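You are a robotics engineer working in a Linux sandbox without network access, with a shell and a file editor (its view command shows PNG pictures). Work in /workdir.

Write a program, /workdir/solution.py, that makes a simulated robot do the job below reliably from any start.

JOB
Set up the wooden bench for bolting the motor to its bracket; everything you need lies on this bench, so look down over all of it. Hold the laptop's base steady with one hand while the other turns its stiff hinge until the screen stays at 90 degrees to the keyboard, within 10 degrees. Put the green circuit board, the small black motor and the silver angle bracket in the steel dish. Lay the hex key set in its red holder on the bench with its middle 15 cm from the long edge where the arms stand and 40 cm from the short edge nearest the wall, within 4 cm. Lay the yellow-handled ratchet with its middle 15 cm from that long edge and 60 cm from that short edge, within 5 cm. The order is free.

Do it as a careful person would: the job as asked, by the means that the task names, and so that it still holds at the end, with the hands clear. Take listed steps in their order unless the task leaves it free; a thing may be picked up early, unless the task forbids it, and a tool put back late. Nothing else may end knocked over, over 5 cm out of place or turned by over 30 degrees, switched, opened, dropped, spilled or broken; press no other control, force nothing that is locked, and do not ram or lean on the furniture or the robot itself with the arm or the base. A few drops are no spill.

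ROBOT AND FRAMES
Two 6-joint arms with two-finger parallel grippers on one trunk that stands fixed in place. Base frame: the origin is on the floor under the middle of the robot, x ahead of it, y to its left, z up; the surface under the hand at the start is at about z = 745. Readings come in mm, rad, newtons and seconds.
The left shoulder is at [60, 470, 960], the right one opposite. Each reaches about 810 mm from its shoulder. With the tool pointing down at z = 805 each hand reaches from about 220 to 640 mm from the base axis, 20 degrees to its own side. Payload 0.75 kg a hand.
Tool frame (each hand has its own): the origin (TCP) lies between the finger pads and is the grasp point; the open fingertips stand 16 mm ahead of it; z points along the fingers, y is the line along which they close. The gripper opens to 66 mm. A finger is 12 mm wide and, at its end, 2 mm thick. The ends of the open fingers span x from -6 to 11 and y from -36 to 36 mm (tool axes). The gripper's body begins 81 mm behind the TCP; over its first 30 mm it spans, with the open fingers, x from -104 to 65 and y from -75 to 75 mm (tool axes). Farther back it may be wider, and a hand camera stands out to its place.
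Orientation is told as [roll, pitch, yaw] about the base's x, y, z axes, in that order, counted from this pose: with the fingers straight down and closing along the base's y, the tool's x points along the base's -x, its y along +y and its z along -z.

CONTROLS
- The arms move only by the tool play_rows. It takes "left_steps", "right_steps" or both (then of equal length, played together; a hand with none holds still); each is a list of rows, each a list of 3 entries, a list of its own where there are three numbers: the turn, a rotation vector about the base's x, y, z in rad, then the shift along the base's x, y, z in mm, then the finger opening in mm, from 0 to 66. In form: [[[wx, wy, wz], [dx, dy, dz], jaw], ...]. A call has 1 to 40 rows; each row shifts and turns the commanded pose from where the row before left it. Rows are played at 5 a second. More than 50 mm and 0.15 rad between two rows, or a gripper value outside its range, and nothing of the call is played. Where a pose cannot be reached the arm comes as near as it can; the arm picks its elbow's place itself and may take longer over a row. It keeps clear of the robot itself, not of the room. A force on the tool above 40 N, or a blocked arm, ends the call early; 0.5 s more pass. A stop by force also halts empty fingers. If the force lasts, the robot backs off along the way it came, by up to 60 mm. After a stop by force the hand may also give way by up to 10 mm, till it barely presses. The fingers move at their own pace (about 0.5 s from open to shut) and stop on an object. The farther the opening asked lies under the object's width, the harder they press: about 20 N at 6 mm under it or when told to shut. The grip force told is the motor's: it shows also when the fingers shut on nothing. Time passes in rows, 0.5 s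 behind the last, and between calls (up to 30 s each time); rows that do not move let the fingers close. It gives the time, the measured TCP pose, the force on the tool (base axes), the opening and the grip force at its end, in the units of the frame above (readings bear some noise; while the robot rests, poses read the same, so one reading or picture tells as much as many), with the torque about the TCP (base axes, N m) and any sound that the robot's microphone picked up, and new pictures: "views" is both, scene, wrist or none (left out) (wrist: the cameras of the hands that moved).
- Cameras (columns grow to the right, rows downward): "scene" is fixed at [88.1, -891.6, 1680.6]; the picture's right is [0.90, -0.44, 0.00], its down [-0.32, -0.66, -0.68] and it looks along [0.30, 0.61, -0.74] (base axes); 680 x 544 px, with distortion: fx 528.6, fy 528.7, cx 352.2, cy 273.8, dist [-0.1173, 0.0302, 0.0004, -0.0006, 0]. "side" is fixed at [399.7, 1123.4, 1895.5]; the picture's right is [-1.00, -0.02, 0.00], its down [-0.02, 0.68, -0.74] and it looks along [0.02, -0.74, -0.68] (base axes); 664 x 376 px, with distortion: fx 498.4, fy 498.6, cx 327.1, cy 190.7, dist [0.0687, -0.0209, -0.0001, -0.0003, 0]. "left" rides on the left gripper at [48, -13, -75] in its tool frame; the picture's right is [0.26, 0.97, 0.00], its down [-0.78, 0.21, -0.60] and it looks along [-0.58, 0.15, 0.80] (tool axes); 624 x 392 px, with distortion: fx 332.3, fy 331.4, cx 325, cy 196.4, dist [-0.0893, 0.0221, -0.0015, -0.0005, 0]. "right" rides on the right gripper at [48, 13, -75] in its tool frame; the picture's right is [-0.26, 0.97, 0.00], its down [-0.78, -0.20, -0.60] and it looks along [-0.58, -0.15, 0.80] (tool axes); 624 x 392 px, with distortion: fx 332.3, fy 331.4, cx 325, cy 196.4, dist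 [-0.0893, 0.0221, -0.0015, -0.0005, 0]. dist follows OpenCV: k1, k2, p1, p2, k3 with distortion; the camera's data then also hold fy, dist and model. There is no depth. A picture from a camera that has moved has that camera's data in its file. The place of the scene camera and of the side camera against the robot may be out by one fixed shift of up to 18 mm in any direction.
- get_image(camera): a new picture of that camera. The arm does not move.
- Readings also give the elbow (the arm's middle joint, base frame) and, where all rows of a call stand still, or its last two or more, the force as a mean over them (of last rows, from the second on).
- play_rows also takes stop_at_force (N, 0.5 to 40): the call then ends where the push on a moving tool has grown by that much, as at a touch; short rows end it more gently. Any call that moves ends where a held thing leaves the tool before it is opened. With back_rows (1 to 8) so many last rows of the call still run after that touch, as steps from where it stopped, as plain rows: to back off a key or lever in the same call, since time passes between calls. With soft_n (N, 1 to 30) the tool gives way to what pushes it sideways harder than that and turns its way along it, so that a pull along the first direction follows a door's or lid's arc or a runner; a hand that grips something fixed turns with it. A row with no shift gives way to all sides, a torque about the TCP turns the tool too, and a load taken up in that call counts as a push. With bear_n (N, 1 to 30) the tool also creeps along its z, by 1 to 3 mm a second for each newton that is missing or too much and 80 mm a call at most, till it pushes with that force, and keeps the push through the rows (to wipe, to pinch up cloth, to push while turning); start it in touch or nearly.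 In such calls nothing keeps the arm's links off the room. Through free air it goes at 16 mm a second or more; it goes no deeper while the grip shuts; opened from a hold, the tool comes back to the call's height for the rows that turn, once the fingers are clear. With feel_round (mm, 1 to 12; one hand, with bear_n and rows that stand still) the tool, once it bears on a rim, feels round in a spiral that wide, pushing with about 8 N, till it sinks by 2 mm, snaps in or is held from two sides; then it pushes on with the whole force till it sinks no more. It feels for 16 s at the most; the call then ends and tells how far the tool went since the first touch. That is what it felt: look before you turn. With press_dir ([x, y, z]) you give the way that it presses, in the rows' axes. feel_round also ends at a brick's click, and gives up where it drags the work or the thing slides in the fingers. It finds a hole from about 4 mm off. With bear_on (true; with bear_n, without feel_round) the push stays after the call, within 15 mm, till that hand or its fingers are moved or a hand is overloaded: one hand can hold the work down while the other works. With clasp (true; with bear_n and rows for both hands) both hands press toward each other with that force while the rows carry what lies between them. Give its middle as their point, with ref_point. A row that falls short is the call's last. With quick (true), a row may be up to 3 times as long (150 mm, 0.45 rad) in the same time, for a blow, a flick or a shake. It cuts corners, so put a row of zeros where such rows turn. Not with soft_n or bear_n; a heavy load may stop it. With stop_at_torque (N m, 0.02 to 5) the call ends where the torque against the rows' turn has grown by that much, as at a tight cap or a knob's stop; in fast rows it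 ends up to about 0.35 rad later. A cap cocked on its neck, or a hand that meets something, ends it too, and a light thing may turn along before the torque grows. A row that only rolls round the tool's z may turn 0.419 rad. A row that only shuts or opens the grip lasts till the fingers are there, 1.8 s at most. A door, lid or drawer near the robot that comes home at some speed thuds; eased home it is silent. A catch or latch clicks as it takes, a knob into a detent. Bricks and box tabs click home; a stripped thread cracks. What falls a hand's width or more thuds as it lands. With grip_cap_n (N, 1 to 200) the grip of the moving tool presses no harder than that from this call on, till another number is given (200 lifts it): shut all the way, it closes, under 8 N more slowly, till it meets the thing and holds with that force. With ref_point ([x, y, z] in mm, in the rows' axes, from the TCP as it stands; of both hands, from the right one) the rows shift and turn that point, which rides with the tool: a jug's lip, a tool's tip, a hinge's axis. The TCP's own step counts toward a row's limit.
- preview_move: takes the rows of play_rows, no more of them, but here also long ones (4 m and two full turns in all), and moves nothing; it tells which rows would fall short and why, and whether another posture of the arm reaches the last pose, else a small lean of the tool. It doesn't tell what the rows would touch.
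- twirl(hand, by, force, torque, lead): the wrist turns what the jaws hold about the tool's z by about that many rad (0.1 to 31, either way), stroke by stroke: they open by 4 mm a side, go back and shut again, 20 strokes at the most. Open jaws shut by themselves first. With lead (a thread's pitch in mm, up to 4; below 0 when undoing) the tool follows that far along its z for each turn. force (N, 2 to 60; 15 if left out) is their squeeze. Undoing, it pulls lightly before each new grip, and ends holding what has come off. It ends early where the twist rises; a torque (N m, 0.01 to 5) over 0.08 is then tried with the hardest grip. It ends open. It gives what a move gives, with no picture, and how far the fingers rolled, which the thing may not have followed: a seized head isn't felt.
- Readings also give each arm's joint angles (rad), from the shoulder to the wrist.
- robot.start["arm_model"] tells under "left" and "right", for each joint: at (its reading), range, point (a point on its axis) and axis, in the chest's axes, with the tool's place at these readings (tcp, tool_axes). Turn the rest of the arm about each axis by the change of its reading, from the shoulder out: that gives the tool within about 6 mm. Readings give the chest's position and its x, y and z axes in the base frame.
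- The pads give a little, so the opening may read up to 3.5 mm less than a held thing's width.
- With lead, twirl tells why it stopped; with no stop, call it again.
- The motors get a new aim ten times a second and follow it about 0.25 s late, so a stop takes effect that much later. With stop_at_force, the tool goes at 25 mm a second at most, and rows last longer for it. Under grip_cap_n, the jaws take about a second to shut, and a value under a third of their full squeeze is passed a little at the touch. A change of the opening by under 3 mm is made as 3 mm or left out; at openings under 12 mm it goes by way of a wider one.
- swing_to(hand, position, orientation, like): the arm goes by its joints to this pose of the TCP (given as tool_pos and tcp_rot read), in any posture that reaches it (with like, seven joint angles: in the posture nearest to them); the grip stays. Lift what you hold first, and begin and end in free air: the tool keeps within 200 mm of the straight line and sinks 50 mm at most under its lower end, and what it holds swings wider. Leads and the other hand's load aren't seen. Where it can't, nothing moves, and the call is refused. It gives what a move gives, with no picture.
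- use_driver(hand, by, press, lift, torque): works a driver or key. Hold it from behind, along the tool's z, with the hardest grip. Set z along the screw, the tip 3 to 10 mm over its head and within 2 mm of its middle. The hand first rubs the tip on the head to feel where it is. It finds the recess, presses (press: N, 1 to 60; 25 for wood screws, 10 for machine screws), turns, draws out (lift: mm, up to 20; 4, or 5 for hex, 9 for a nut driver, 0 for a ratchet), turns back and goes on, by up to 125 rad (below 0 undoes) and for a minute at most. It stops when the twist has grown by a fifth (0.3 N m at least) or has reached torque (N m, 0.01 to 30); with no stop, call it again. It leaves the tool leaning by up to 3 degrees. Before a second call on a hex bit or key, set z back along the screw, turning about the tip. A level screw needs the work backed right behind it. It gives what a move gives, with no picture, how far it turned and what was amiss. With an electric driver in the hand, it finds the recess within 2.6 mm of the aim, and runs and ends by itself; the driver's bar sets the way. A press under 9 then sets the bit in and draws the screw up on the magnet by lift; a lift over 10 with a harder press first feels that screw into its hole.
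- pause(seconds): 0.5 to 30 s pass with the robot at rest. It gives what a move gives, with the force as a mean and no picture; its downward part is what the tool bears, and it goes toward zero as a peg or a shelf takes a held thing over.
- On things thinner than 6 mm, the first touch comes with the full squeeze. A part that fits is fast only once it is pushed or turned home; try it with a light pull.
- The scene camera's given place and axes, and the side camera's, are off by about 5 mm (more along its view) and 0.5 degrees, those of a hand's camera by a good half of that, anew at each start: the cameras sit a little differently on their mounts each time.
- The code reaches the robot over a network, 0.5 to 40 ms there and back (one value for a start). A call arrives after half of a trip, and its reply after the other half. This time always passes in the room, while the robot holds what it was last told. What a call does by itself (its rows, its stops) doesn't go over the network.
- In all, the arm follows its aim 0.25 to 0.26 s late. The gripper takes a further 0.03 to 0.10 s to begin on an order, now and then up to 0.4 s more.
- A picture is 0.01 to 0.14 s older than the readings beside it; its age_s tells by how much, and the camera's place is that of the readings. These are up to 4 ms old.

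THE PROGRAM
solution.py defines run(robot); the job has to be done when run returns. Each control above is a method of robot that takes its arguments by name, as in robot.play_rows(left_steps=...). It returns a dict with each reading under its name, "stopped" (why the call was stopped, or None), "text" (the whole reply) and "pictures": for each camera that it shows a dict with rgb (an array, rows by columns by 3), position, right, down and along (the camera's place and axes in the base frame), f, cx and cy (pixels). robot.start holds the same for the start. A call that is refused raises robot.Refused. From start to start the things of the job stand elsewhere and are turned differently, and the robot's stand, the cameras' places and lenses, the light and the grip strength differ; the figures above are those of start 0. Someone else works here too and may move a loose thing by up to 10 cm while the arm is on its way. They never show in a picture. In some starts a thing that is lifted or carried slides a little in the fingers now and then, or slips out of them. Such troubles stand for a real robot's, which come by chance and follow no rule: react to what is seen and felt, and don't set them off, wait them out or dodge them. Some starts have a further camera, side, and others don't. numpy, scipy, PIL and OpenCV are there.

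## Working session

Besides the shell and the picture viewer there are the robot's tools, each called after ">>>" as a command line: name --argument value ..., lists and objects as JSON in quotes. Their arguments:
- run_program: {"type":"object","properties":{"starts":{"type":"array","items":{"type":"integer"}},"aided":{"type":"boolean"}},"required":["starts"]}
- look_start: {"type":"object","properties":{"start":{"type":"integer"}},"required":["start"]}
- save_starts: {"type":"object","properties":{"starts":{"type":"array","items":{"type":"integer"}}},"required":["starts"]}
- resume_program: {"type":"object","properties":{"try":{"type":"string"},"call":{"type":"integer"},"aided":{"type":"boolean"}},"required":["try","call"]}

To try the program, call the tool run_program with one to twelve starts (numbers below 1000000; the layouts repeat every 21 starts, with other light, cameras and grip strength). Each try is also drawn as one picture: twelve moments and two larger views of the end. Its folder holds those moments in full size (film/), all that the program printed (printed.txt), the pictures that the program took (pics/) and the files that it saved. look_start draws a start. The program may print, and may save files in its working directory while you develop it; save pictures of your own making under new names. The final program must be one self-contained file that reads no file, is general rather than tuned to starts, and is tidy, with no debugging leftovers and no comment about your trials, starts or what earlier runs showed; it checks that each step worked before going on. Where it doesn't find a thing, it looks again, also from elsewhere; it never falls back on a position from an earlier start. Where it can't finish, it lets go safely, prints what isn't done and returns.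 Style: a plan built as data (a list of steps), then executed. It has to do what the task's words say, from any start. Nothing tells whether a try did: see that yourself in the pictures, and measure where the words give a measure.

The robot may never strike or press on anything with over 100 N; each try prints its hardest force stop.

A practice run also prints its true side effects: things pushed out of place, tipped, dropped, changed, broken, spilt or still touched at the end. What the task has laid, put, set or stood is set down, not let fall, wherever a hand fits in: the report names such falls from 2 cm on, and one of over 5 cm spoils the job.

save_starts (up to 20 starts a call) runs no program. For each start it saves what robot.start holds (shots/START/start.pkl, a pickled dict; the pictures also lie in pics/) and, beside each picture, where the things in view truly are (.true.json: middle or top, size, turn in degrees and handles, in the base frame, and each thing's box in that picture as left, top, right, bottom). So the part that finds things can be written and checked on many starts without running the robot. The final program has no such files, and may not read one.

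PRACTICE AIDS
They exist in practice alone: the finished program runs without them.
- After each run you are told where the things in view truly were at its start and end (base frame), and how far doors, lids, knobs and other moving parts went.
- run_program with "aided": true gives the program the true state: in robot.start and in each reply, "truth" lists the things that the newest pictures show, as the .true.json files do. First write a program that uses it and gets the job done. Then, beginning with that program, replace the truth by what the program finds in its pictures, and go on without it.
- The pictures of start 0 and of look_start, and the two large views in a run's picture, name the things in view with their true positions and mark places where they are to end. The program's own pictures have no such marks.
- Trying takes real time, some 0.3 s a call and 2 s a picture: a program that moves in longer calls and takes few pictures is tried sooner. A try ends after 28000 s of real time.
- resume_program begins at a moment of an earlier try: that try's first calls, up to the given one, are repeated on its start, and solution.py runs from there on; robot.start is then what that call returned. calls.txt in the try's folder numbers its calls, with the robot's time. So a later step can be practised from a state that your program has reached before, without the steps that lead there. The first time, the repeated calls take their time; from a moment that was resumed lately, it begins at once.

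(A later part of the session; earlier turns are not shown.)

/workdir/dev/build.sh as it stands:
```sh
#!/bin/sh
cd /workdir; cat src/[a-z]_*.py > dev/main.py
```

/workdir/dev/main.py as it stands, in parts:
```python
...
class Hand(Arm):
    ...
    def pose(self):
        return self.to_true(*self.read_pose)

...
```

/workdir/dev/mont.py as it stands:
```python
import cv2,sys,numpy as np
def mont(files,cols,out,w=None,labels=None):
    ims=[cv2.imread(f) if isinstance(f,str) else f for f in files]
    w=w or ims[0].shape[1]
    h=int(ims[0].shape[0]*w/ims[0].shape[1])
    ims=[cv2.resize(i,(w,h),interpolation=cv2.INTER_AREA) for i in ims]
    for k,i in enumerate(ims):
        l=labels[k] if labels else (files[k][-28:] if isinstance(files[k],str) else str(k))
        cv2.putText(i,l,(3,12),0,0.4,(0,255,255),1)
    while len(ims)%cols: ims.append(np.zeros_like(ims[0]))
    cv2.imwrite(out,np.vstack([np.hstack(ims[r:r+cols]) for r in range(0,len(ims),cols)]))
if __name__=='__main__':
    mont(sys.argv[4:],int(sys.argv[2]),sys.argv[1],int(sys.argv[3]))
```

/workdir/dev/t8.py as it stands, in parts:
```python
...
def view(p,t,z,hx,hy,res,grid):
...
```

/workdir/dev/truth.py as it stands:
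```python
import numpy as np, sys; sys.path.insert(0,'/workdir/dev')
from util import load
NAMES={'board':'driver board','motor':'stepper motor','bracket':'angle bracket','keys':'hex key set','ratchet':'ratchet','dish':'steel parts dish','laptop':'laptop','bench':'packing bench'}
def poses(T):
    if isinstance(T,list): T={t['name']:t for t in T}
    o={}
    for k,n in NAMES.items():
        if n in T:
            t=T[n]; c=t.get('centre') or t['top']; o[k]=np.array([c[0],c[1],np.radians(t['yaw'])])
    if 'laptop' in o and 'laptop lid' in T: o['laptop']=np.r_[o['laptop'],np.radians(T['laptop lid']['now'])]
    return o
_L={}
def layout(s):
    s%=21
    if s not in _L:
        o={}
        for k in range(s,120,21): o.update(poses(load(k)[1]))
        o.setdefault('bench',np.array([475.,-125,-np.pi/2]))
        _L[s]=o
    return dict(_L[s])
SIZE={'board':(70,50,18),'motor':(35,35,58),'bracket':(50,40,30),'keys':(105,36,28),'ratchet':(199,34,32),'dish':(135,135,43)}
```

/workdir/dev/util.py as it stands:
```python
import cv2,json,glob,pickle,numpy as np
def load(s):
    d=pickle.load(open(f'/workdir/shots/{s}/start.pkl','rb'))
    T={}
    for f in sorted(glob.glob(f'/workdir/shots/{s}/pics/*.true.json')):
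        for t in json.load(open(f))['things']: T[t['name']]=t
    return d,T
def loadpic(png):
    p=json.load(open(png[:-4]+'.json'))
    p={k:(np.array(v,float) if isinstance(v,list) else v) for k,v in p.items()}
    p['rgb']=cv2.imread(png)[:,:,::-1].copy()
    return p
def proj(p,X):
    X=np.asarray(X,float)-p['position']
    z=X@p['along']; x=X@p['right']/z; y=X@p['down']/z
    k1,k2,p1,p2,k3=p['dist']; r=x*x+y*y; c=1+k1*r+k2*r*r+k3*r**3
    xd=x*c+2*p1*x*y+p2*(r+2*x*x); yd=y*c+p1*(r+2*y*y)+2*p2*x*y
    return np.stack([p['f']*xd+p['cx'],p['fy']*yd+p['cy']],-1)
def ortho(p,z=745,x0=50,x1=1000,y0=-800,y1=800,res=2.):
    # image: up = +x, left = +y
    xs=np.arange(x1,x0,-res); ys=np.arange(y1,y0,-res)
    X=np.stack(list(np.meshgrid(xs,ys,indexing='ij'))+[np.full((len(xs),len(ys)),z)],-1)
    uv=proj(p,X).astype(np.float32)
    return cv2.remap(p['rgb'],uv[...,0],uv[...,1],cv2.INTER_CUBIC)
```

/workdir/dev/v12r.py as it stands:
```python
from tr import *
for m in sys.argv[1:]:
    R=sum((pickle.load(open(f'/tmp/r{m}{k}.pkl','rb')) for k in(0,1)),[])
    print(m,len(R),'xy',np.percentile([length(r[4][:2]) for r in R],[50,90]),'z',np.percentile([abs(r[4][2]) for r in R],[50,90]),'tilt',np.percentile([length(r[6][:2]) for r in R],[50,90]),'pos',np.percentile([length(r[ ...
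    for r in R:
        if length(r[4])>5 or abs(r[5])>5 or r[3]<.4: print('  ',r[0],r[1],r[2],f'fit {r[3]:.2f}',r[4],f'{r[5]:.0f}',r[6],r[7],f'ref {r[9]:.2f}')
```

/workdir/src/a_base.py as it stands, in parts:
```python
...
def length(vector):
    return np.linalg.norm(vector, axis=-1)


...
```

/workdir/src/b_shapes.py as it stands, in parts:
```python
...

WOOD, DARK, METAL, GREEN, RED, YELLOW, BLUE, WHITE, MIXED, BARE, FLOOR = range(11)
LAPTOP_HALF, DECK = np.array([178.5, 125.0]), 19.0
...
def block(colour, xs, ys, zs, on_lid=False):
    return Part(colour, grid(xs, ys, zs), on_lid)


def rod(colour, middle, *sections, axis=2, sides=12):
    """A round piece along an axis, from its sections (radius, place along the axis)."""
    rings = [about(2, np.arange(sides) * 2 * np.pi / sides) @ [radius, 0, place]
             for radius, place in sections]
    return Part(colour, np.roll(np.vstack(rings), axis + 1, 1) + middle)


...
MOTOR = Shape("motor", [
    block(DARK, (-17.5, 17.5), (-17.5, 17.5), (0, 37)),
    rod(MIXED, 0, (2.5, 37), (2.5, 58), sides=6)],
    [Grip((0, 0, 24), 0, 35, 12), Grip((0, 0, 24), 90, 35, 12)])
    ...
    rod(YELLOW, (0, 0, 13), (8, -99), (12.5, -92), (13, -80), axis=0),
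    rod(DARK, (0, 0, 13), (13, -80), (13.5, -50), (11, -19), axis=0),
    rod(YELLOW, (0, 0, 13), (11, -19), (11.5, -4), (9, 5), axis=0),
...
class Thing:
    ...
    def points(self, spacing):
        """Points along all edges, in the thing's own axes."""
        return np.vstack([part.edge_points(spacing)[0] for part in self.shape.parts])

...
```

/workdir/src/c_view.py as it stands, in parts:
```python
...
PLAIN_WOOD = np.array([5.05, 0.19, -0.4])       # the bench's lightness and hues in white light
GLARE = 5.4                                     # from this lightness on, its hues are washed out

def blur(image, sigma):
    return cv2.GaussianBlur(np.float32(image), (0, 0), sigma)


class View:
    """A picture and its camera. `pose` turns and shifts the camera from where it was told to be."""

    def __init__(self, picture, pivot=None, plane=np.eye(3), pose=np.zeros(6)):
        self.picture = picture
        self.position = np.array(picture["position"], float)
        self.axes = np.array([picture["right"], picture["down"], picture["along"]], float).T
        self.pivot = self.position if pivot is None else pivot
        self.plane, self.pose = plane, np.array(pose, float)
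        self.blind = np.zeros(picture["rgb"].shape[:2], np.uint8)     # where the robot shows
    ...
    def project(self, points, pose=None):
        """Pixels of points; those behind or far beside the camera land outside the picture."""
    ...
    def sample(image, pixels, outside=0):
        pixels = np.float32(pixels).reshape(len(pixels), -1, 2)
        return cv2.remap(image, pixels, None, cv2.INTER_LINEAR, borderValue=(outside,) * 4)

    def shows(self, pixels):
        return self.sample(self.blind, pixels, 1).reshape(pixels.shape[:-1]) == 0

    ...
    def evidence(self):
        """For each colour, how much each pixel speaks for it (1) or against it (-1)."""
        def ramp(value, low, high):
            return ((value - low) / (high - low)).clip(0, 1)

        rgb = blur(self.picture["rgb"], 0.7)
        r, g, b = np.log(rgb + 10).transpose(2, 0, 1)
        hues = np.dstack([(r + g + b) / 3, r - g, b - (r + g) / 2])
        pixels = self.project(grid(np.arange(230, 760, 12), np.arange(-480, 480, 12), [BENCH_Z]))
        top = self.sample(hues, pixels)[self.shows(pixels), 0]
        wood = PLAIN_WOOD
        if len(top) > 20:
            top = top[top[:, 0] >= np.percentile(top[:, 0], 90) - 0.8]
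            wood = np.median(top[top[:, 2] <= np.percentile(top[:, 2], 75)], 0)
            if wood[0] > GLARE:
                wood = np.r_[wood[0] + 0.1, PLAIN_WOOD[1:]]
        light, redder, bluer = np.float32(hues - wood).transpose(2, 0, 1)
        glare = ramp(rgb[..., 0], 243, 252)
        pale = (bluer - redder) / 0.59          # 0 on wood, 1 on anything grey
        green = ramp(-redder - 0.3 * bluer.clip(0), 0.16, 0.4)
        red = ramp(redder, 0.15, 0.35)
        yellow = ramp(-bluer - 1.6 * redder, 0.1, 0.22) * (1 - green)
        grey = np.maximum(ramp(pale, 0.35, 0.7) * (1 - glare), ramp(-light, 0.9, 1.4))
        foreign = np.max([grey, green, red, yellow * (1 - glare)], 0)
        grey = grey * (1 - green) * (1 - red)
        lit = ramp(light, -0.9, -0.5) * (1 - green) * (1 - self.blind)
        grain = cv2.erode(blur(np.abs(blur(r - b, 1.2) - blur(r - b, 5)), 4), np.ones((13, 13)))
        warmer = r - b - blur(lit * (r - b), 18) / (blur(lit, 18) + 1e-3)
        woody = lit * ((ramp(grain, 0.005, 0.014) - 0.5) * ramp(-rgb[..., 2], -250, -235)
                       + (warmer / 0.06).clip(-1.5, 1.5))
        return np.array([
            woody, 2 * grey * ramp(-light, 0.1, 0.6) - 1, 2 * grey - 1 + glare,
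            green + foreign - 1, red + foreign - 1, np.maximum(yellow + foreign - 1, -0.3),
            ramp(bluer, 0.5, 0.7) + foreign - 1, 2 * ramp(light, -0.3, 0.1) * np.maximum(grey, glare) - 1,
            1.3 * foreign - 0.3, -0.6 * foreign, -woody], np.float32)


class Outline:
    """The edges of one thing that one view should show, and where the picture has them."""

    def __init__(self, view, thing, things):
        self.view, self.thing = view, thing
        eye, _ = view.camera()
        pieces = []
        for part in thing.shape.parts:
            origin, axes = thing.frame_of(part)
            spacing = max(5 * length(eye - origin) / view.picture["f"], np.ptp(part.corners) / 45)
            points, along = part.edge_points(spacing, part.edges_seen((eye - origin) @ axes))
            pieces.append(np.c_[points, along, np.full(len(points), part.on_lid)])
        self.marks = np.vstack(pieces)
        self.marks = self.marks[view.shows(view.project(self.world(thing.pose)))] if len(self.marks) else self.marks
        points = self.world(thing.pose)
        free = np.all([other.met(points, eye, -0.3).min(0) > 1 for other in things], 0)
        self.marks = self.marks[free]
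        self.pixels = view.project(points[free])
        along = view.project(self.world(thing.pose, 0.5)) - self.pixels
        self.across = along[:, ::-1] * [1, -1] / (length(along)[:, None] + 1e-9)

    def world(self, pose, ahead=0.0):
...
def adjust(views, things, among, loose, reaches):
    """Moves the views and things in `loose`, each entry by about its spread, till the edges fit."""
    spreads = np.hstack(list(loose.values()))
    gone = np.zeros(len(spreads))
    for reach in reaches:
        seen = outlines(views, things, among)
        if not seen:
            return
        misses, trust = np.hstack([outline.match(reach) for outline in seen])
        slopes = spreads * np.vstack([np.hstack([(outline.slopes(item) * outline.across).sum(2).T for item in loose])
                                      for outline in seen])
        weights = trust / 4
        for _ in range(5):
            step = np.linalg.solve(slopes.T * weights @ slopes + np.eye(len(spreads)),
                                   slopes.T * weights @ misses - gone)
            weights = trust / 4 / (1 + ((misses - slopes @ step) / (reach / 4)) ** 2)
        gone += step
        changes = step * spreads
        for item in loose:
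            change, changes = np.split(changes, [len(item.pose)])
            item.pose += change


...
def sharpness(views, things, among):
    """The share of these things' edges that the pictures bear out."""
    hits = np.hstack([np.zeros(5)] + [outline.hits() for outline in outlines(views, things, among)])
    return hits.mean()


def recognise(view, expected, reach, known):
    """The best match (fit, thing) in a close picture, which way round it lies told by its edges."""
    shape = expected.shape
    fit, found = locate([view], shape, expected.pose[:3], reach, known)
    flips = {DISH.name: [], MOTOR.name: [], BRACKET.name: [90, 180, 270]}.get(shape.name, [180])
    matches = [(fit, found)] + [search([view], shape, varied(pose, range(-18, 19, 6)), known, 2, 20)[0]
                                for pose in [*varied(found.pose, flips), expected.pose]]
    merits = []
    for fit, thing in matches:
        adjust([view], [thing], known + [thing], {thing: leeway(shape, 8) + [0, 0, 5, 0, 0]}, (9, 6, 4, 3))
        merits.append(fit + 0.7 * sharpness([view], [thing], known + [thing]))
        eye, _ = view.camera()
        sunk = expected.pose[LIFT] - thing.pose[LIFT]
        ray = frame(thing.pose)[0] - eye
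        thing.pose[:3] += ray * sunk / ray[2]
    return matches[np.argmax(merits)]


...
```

View /workdir/dev/m.png

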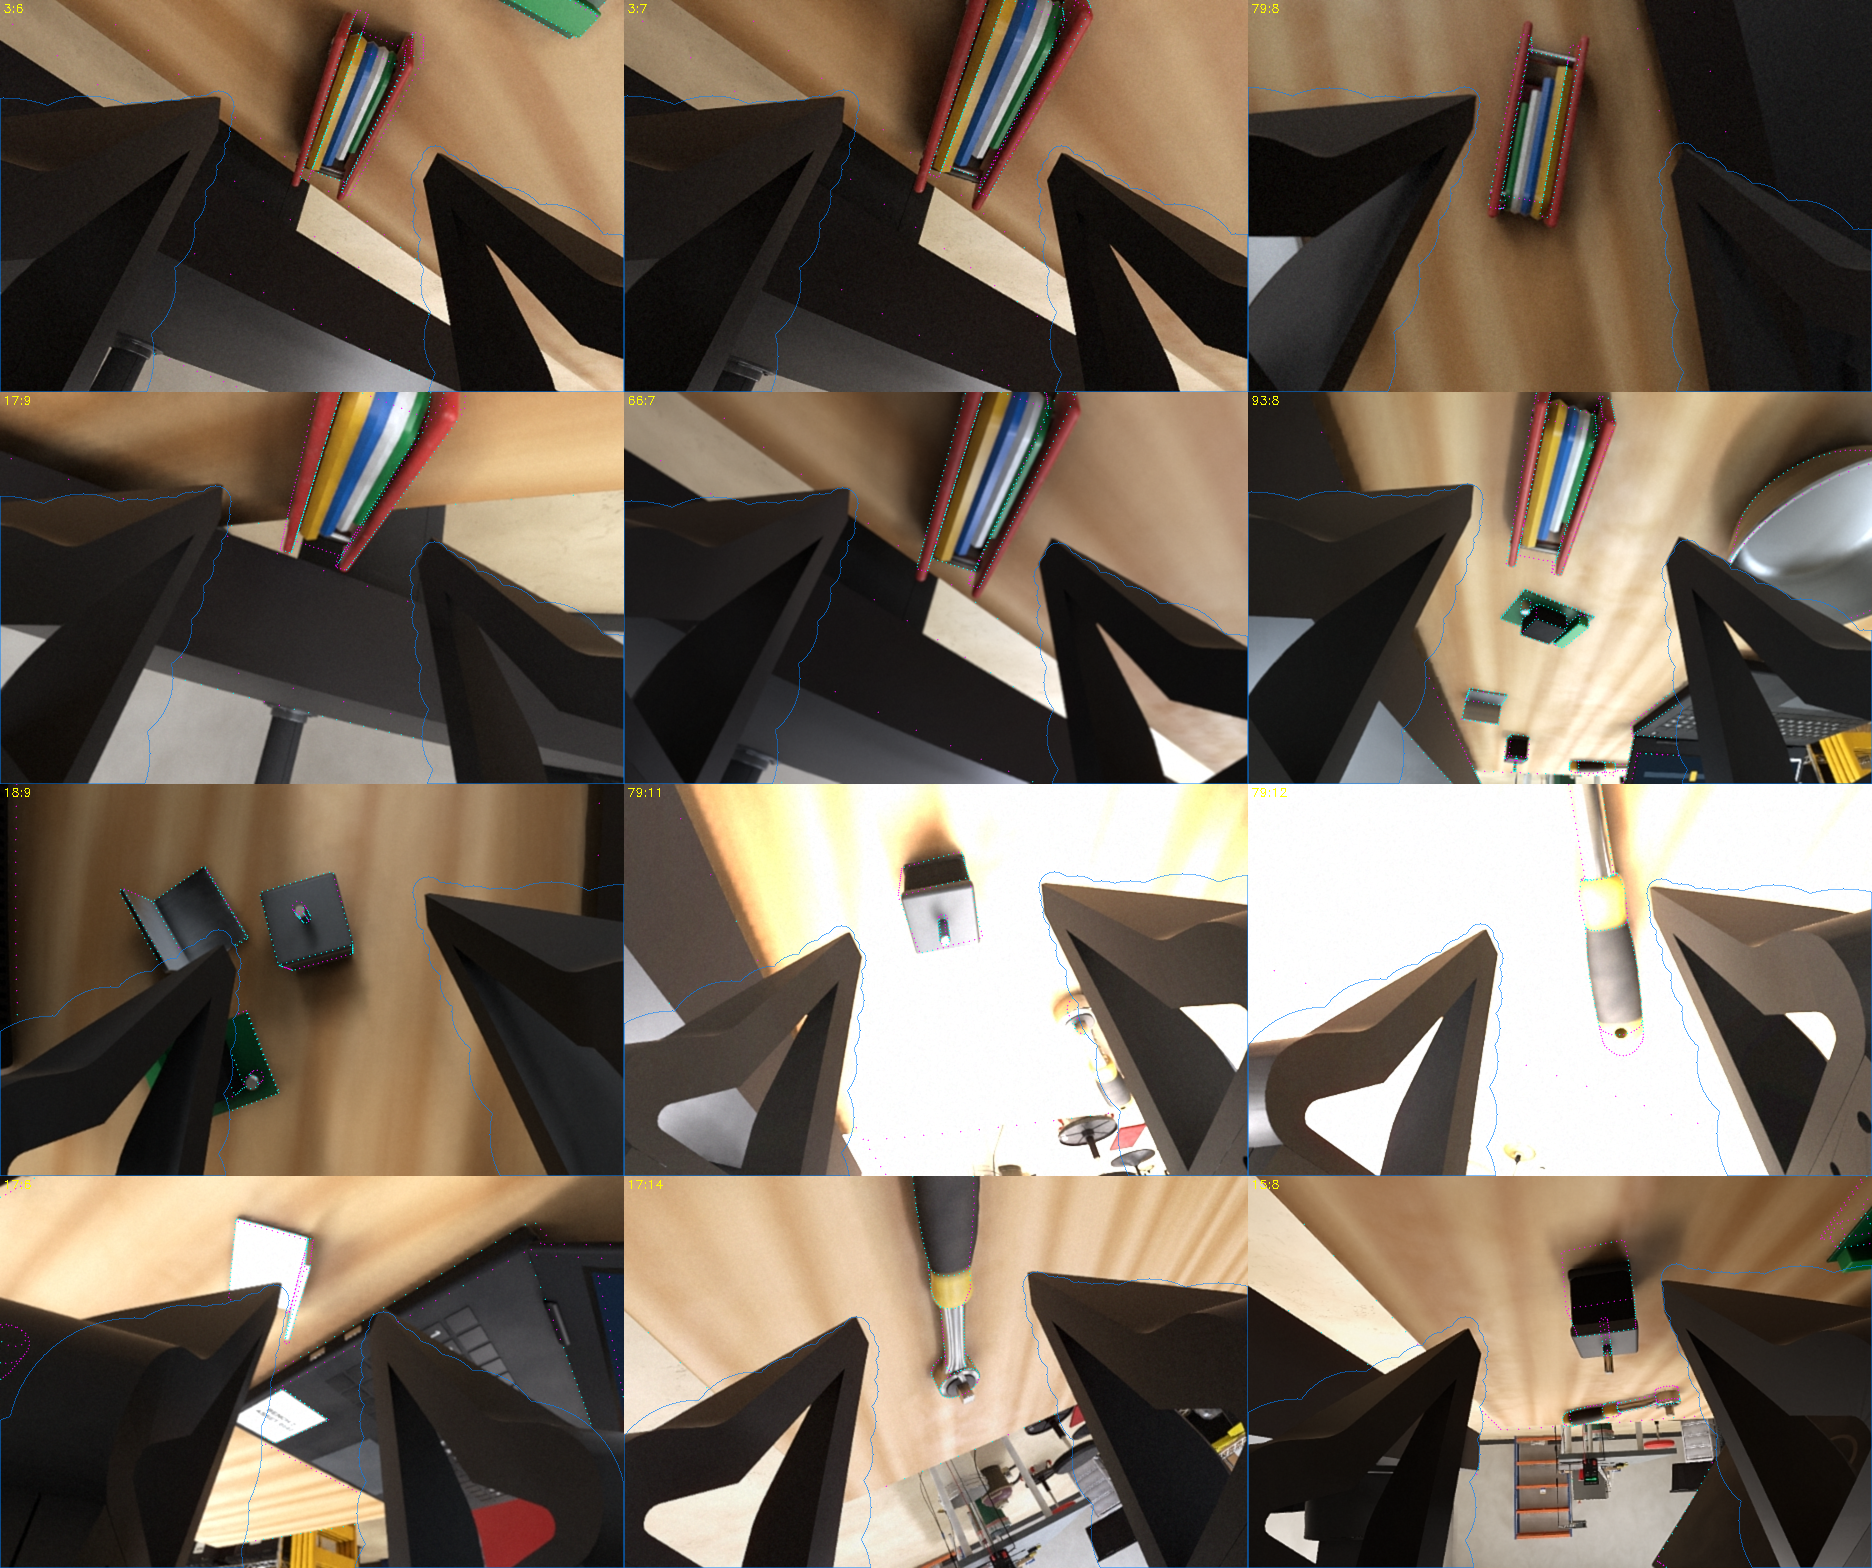

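```bash
cd /workdir; export OMP_NUM_THREADS=1 OPENBLAS_NUM_THREADS=1; python - <<'E'
p='src/c_view.py'; s=open(p).read()
a=s.index("        top = self.sample(hues, pixels)"); b=s.index("        light, redder, bluer =")
s=s[:a]+'''        top = self.sample(hues, pixels)[self.shows(pixels), 0]
        top = top[(top[:, 2] < -0.17) | (top[:, 0] > GLARE)]
        wood = PLAIN_WOOD
        if len(top) > 10:
            top = top[top[:, 0] >= np.percentile(top[:, 0], 90) - 0.8]
            wood = np.median(top[top[:, 2] <= np.percentile(top[:, 2], 75)], 0)
            if wood[0] > GLARE:
                wood = np.r_[wood[0] + 0.1, PLAIN_WOOD[1:]]
'''+s[b:]
s=s.replace('''        glare = ramp(rgb[..., 0], 243, 252)
''','''        lit = ramp(light, -0.9, -0.5) * (1 - self.blind)
        glare = ramp(rgb[..., 0], 243, 252) * ramp(-above_mean(rgb[..., 2], lit, 60), -60, -35)
''')
s=s.replace('''        lit = ramp(light, -0.9, -0.5) * (1 - green) * (1 - self.blind)
''','')
s=s.replace('''        warmer = r - b - blur(lit * (r - b), 18) / (blur(lit, 18) + 1e-3)
''','')
s=s.replace("(warmer / 0.06)","(above_mean(r - b, lit, 18) / 0.06)")
s=s.replace('''class View:
''','''def above_mean(image, weights, sigma):
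    """How far each pixel lies above the weighted mean of its surroundings."""
    sums, total = (cv2.blur(cv2.blur(np.float32(one), (5 * sigma // 2,) * 2), (5 * sigma // 2,) * 2)
                   for one in (image * weights, weights))
    return image - sums / (total + 1e-3)


class View:
''',1)
a=s.index("        return np.array([\n            woody"); b=s.index("class Outline")
s=s[:a]+'''        dark, metal = 2 * grey * ramp(-light, 0.1, 0.6) - 1, 2 * grey - 1 + glare
        return np.array([
            woody, dark, metal, np.maximum(dark, 0.7 * metal),
            green + foreign - 1, red + foreign - 1, np.maximum(yellow + foreign - 1, -0.3),
            ramp(bluer, 0.5, 0.7) + foreign - 1, 2 * ramp(light, -0.3, 0.1) * np.maximum(grey, glare) - 1,
            1.3 * foreign - 0.3, -0.6 * foreign, -woody], np.float32)


'''+s[b:]
s=s.replace('''        self.pixels = view.project(points[free])
''','''        self.pixels = view.project(points[free])
        blurred = 1 + (MODEL_ERROR * view.picture["f"] / length(points[free] - eye)) ** 2
        self.weights = 1 / blurred / max(1, free.sum() / 12)     # neighbouring marks err alike
''')
s=s.replace('''        weights = trust / 4
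''','''        weights = trust = trust * np.hstack([outline.weights for outline in seen])
''').replace("weights = trust / 4 / (1 +","weights = trust / (1 +")
s=s.replace("GLARE = 5.4 ","MODEL_ERROR = 1.2\nGLARE = 5.4 ")
s=s.replace("merits.append(fit + 0.7 * sharpness([view], [thing], known + [thing]))","merits.append(fit + 0.7 * sharpness([view], [thing], known + [thing])\n                      + 0.25 * (length(thing.pose[:2] - expected.pose[:2]) < 30))")
open(p,'w').write(s)
p='src/b_shapes.py'; s=open(p).read()
s=s.replace("WOOD, DARK, METAL, GREEN, RED, YELLOW, BLUE, WHITE, MIXED, BARE, FLOOR = range(11)","WOOD, DARK, METAL, GLOSSY, GREEN, RED, YELLOW, BLUE, WHITE, MIXED, BARE, FLOOR = range(12)")
s=s.replace("""    block(DARK, (-17.5, 17.5), (-17.5, 17.5), (0, 37)),
""","""    block(DARK, (-17.5, 17.5), (-17.5, 17.5), (0, 36.6)),
    block(GLOSSY, (-17.5, 17.5), (-17.5, 17.5), (36.6, 37)),
""")
s=s.replace("rod(DARK, (0, 0, 13), (13, -80)","rod(GLOSSY, (0, 0, 13), (13, -80)")
open(p,'w').write(s)
E
sh dev/build.sh; sed -i 's/length(r\[4\])>5 or abs(r\[5\])>5 or r\[3\]<.4/length(r[4])>8 or abs(r[5])>5 or r[3]<.3/' dev/v12r.py; for m in b; do python dev/v12.py 0 $m & python dev/v12.py 1 $m; wait; done; python dev/v12r.py b
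```

```text
b 115 xy [ 1.7 11.5] z [ 2.9 11.2] tilt [1.3 3.9] pos [ 7.7 18.4] t 1.099698945750361
   0 9 look ratchet fit 0.61 [  1.9  -2.1 -12.8] -0 [ 0.5 -0.6  0.3] [ 5.4  1.3 12.8] ref 0.62
   113 4 look board fit 0.86 [-0.3 -0.9  9.1] -0 [-0.5 -0.1  0.8] [ 5.  -6.8 -9.1] ref 0.84
   113 5 hover board fit 0.70 [ 0.2 -0.9  8.2] -0 [-0.5 -0.4  0.4] [ 4.2 -6.6 -8.5] ref 0.82
   17 8 look keys fit 0.66 [11.1  2.   3.1] 0 [-0.3  0.3  0.7] [ 2.   5.  -3.5] ref 0.72
   17 9 hover keys fit 0.58 [10.2  1.  -2.8] -0 [ 0.3 -0.  -0.5] [4.4 8.4 2.9] ref 0.64
   17 15 hover ratchet fit 0.34 [-5.7  3.2  6.3] 0 [-1.3 -0.2  0.2] [ 3.9  5.  -6.5] ref 0.65
   3 6 look keys fit 0.60 [7.  9.4 9.2] 0 [-2.1 -1.6  0.9] [  1.6  -2.1 -10.7] ref 0.66
   3 7 hover keys fit 0.71 [ 9.  10.5 24.7] 1 [-6.4 -4.2  0.1] [  3.7   1.9 -25.8] ref 0.66
   3 8 look dish fit 0.72 [-10.4 -17.7  27.9] -0 [-4.7 -4.2  2.5] [-15.   25.2 -30.7] ref 0.27
   3 9 hover dish fit 0.56 [-5.2 -6.6  5. ] 0 [-5.9 -4.   1.3] [-10.5  12.1  -7.4] ref 0.65
   79 7 hover bracket fit 0.85 [  0.5  -0.7 -10.3] 1 [ 1.   5.7 -0.4] [ 2.5 -2.3 10.3] ref 0.75
   79 8 look keys fit 0.76 [ 1.3 13.1 26.8] 1 [1.1 5.  0.9] [ 15.   8. -25.] ref 0.71
   79 9 look dish fit 0.72 [-22.9  -3.8  15.5] -0 [-0.7  6.1  0.6] [ 18.9  13.8 -12.8] ref 0.36
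   79 10 hover dish fit 0.59 [-15.5  -2.9  12.6] 0 [1.5 2.9 2.7] [  9.7   5.1 -11.9] ref 0.49
   79 11 look motor fit 0.63 [-0.2 -2.   3.3] -5 [-1.3 -0.5 -0.6] [ 2.3  8.1 -3.6] ref 0.49
   79 12 look ratchet fit 0.22 [ 1.3 -1.9 -8. ] -0 [-1.6 -0.4 -5.2] [13.8 10.8  7.8] ref 0.52
   1 6 look keys fit 0.73 [-0.6 -0.4 16.4] -0 [ 0.4  1.2 -1.4] [  9.2  -7.  -16.4] ref 0.62
   1 8 look dish fit -0.13 [-12.5 -14.2   1.4] 0 [-0.2 -0.3  0.3] [-5.4  3.5 -1.6] ref 0.65
   1 9 hover dish fit 0.37 [-128.2 -133.4    2. ] 0 [-0.2 -0.   0.1] [-3.8  3.5 -3.1] ref 0.70
   1 10 look bracket fit 0.65 [-2.2  2.8  8.8] -4 [ 2.3 -1.9  0.5] [-9.1  5.4 -6.7] ref 0.33
   15 4 look dish fit 0.71 [ 6.1 -7.6 -4. ] 0 [-3.1  0.9  1.8] [-3.   5.2  4.1] ref 0.69
   15 8 look motor fit 0.70 [ 0.5 -7.7  7.2] -3 [-1.5 -1.9  1.6] [-2.2 -1.8 -7.1] ref 0.43
   15 9 hover motor fit 0.75 [ 1.1 -7.4  7.1] -5 [-1.5 -0.5  1.6] [-5.9 -2.5 -7.9] ref 0.47
   15 10 look keys fit 0.56 [ 13.9 -12.8  13.6] 0 [-2.2 -0.1  2. ] [-21.7   9.4 -11.7] ref 0.39
   15 11 hover keys fit 0.34 [ 12.1 -17.1  17.4] -0 [-2.8 -1.4  3.2] [-19.5  15.5 -15.9] ref 0.55
   18 4 look board fit 0.39 [-13.7  -2.6  12.1] -1 [1.9 1.1 2. ] [  5.3  -8.9 -13.3] ref 0.70
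   18 5 hover board fit 0.37 [-18.1  -6.3  14.3] 0 [2.3 1.2 2.4] [  4.   -9.5 -14.2] ref 0.72
   18 6 look keys fit 0.64 [-1.1  7.8  5.6] 0 [ 1.  -0.4  1.2] [  5.4 -11.   -5.4] ref 0.74
   66 7 hover keys fit 0.65 [ 7.9  3.8 11.7] 0 [-4.  -0.1  1.4] [ 14.4  -7.4 -12.4] ref 0.76
   66 14 look ratchet fit 0.65 [ -0.4  -3.9 -10.3] 1 [2.5 0.1 0.1] [ 2.9 -8.8 10.9] ref 0.64
   66 15 hover ratchet fit 0.47 [ -0.8  -3.2 -10. ] 1 [ 5.4 -0.9 -0.6] [ 3.2 -8.9  9.5] ref 0.56
   93 8 look keys fit 0.72 [0.9 8.5 0. ] -0 [-0.1  0.6 -0. ] [ 2.5  1.2 -0.2] ref 0.65
   93 9 hover keys fit 0.70 [ 1.3 11.2  1.2] 0 [-0.2  0.2 -0.2] [ 3.   1.1 -1.2] ref 0.73
```

```bash
cd /workdir; export OMP_NUM_THREADS=1 OPENBLAS_NUM_THREADS=1; python - <<'E'
import sys; sys.path.insert(0,'dev')
from tr import *
REF={**pickle.load(open('dev/fits0.pkl','rb')),**pickle.load(open('dev/fits1.pkl','rb'))}
R=sum((pickle.load(open(f'/tmp/rb{k}.pkl','rb')) for k in(0,1)),[])
last=None
for r in R:
    if r[0]!=last: print('\n',r[0],end=': '); last=r[0]
    z=REF[r[0],r[1]][0][5]; print(f"{r[2][0]}{r[2].split()[1][:3]} {z+r[7][2]:.0f}/{z:.0f}",end='  ')
L=pickle.load(open('runs/013_start3/log.pkl','rb')); print(); print([(t['name'],t.get('box')) for t in L[6]['truth']])
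E
```

```text
 0: lboa -3/2  hboa -1/1  lkey -0/-1  ldis -4/-3  hdis -5/-3  lrat 12/-1  
 113: lboa -2/7  hboa -2/7  lkey 1/7  ldis 0/0  hdis 2/1  lbra 6/5  hbra 3/3  lrat 2/2  
 17: lboa -2/1  hboa -1/1  lbra -0/-4  hbra -1/-2  lkey 2/6  hkey 6/3  ldis 3/-2  hdis 3/-1  lmot -1/-0  hmot -5/-7  lrat -3/3  hrat -3/4  
 20: lboa -4/-4  hboa -4/-3  lkey -3/-2  ldis -9/-10  hdis -9/-9  lbra 7/2  hbra 6/6  lmot 3/6  lrat 3/-3  
 3: lboa -5/-4  hboa -11/-3  lkey -1/9  hkey -3/23  ldis -7/23  hdis -8/-0  lbra 3/4  hbra 3/3  lmot 5/1  hmot 5/0  lrat 3/-4  hrat 2/-4  
 79: lboa -4/-1  hboa -4/-2  lbra -7/-4  hbra -7/-18  lkey -8/17  ldis -5/7  hdis -4/7  lmot -1/3  lrat -2/-10  
 1: lboa 1/4  hboa 1/3  lkey -1/15  hkey 0/3  ldis 0/2  hdis -1/2  lbra -1/6  hbra 3/3  lmot 2/1  hmot -1/0  lrat 1/1  hrat 3/0  
 15: ldis 3/-1  hdis 1/-2  lbra 0/5  hbra -0/5  lmot -3/4  hmot -4/4  lkey -4/8  hkey -3/13  lrat -4/-0  hrat -4/3  
 18: lboa -9/4  hboa -10/4  lkey -2/3  ldis -0/-2  hdis -0/0  lmot -6/-6  lrat -9/-4  
 27: lboa 4/0  hboa 2/-1  lkey 4/3  ldis -2/-4  hdis -2/-2  lrat -7/-1  
 66: lboa 3/5  hboa 1/5  lkey 3/5  hkey 4/17  ldis -0/-1  hdis -0/1  lbra -3/1  hbra -2/1  lmot -0/4  hmot 1/-2  lrat 2/-9  hrat 1/-8  
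 93: lboa 5/3  hboa 3/3  lbra 7/4  hbra 7/4  lkey 3/3  hkey 2/3  ldis -3/-4  hdis -2/-2  lmot 1/-1  hmot -2/-2  lrat -6/-3  hrat -3/0  
[('laptop', None), ('laptop lid', None), ('driver board', None), ('steel parts dish', None), ('stepper motor', None), ('angle bracket', None), ('hex key set', None), ('packing bench', None), ('ratchet', None), ('laptop power button', None)]
```

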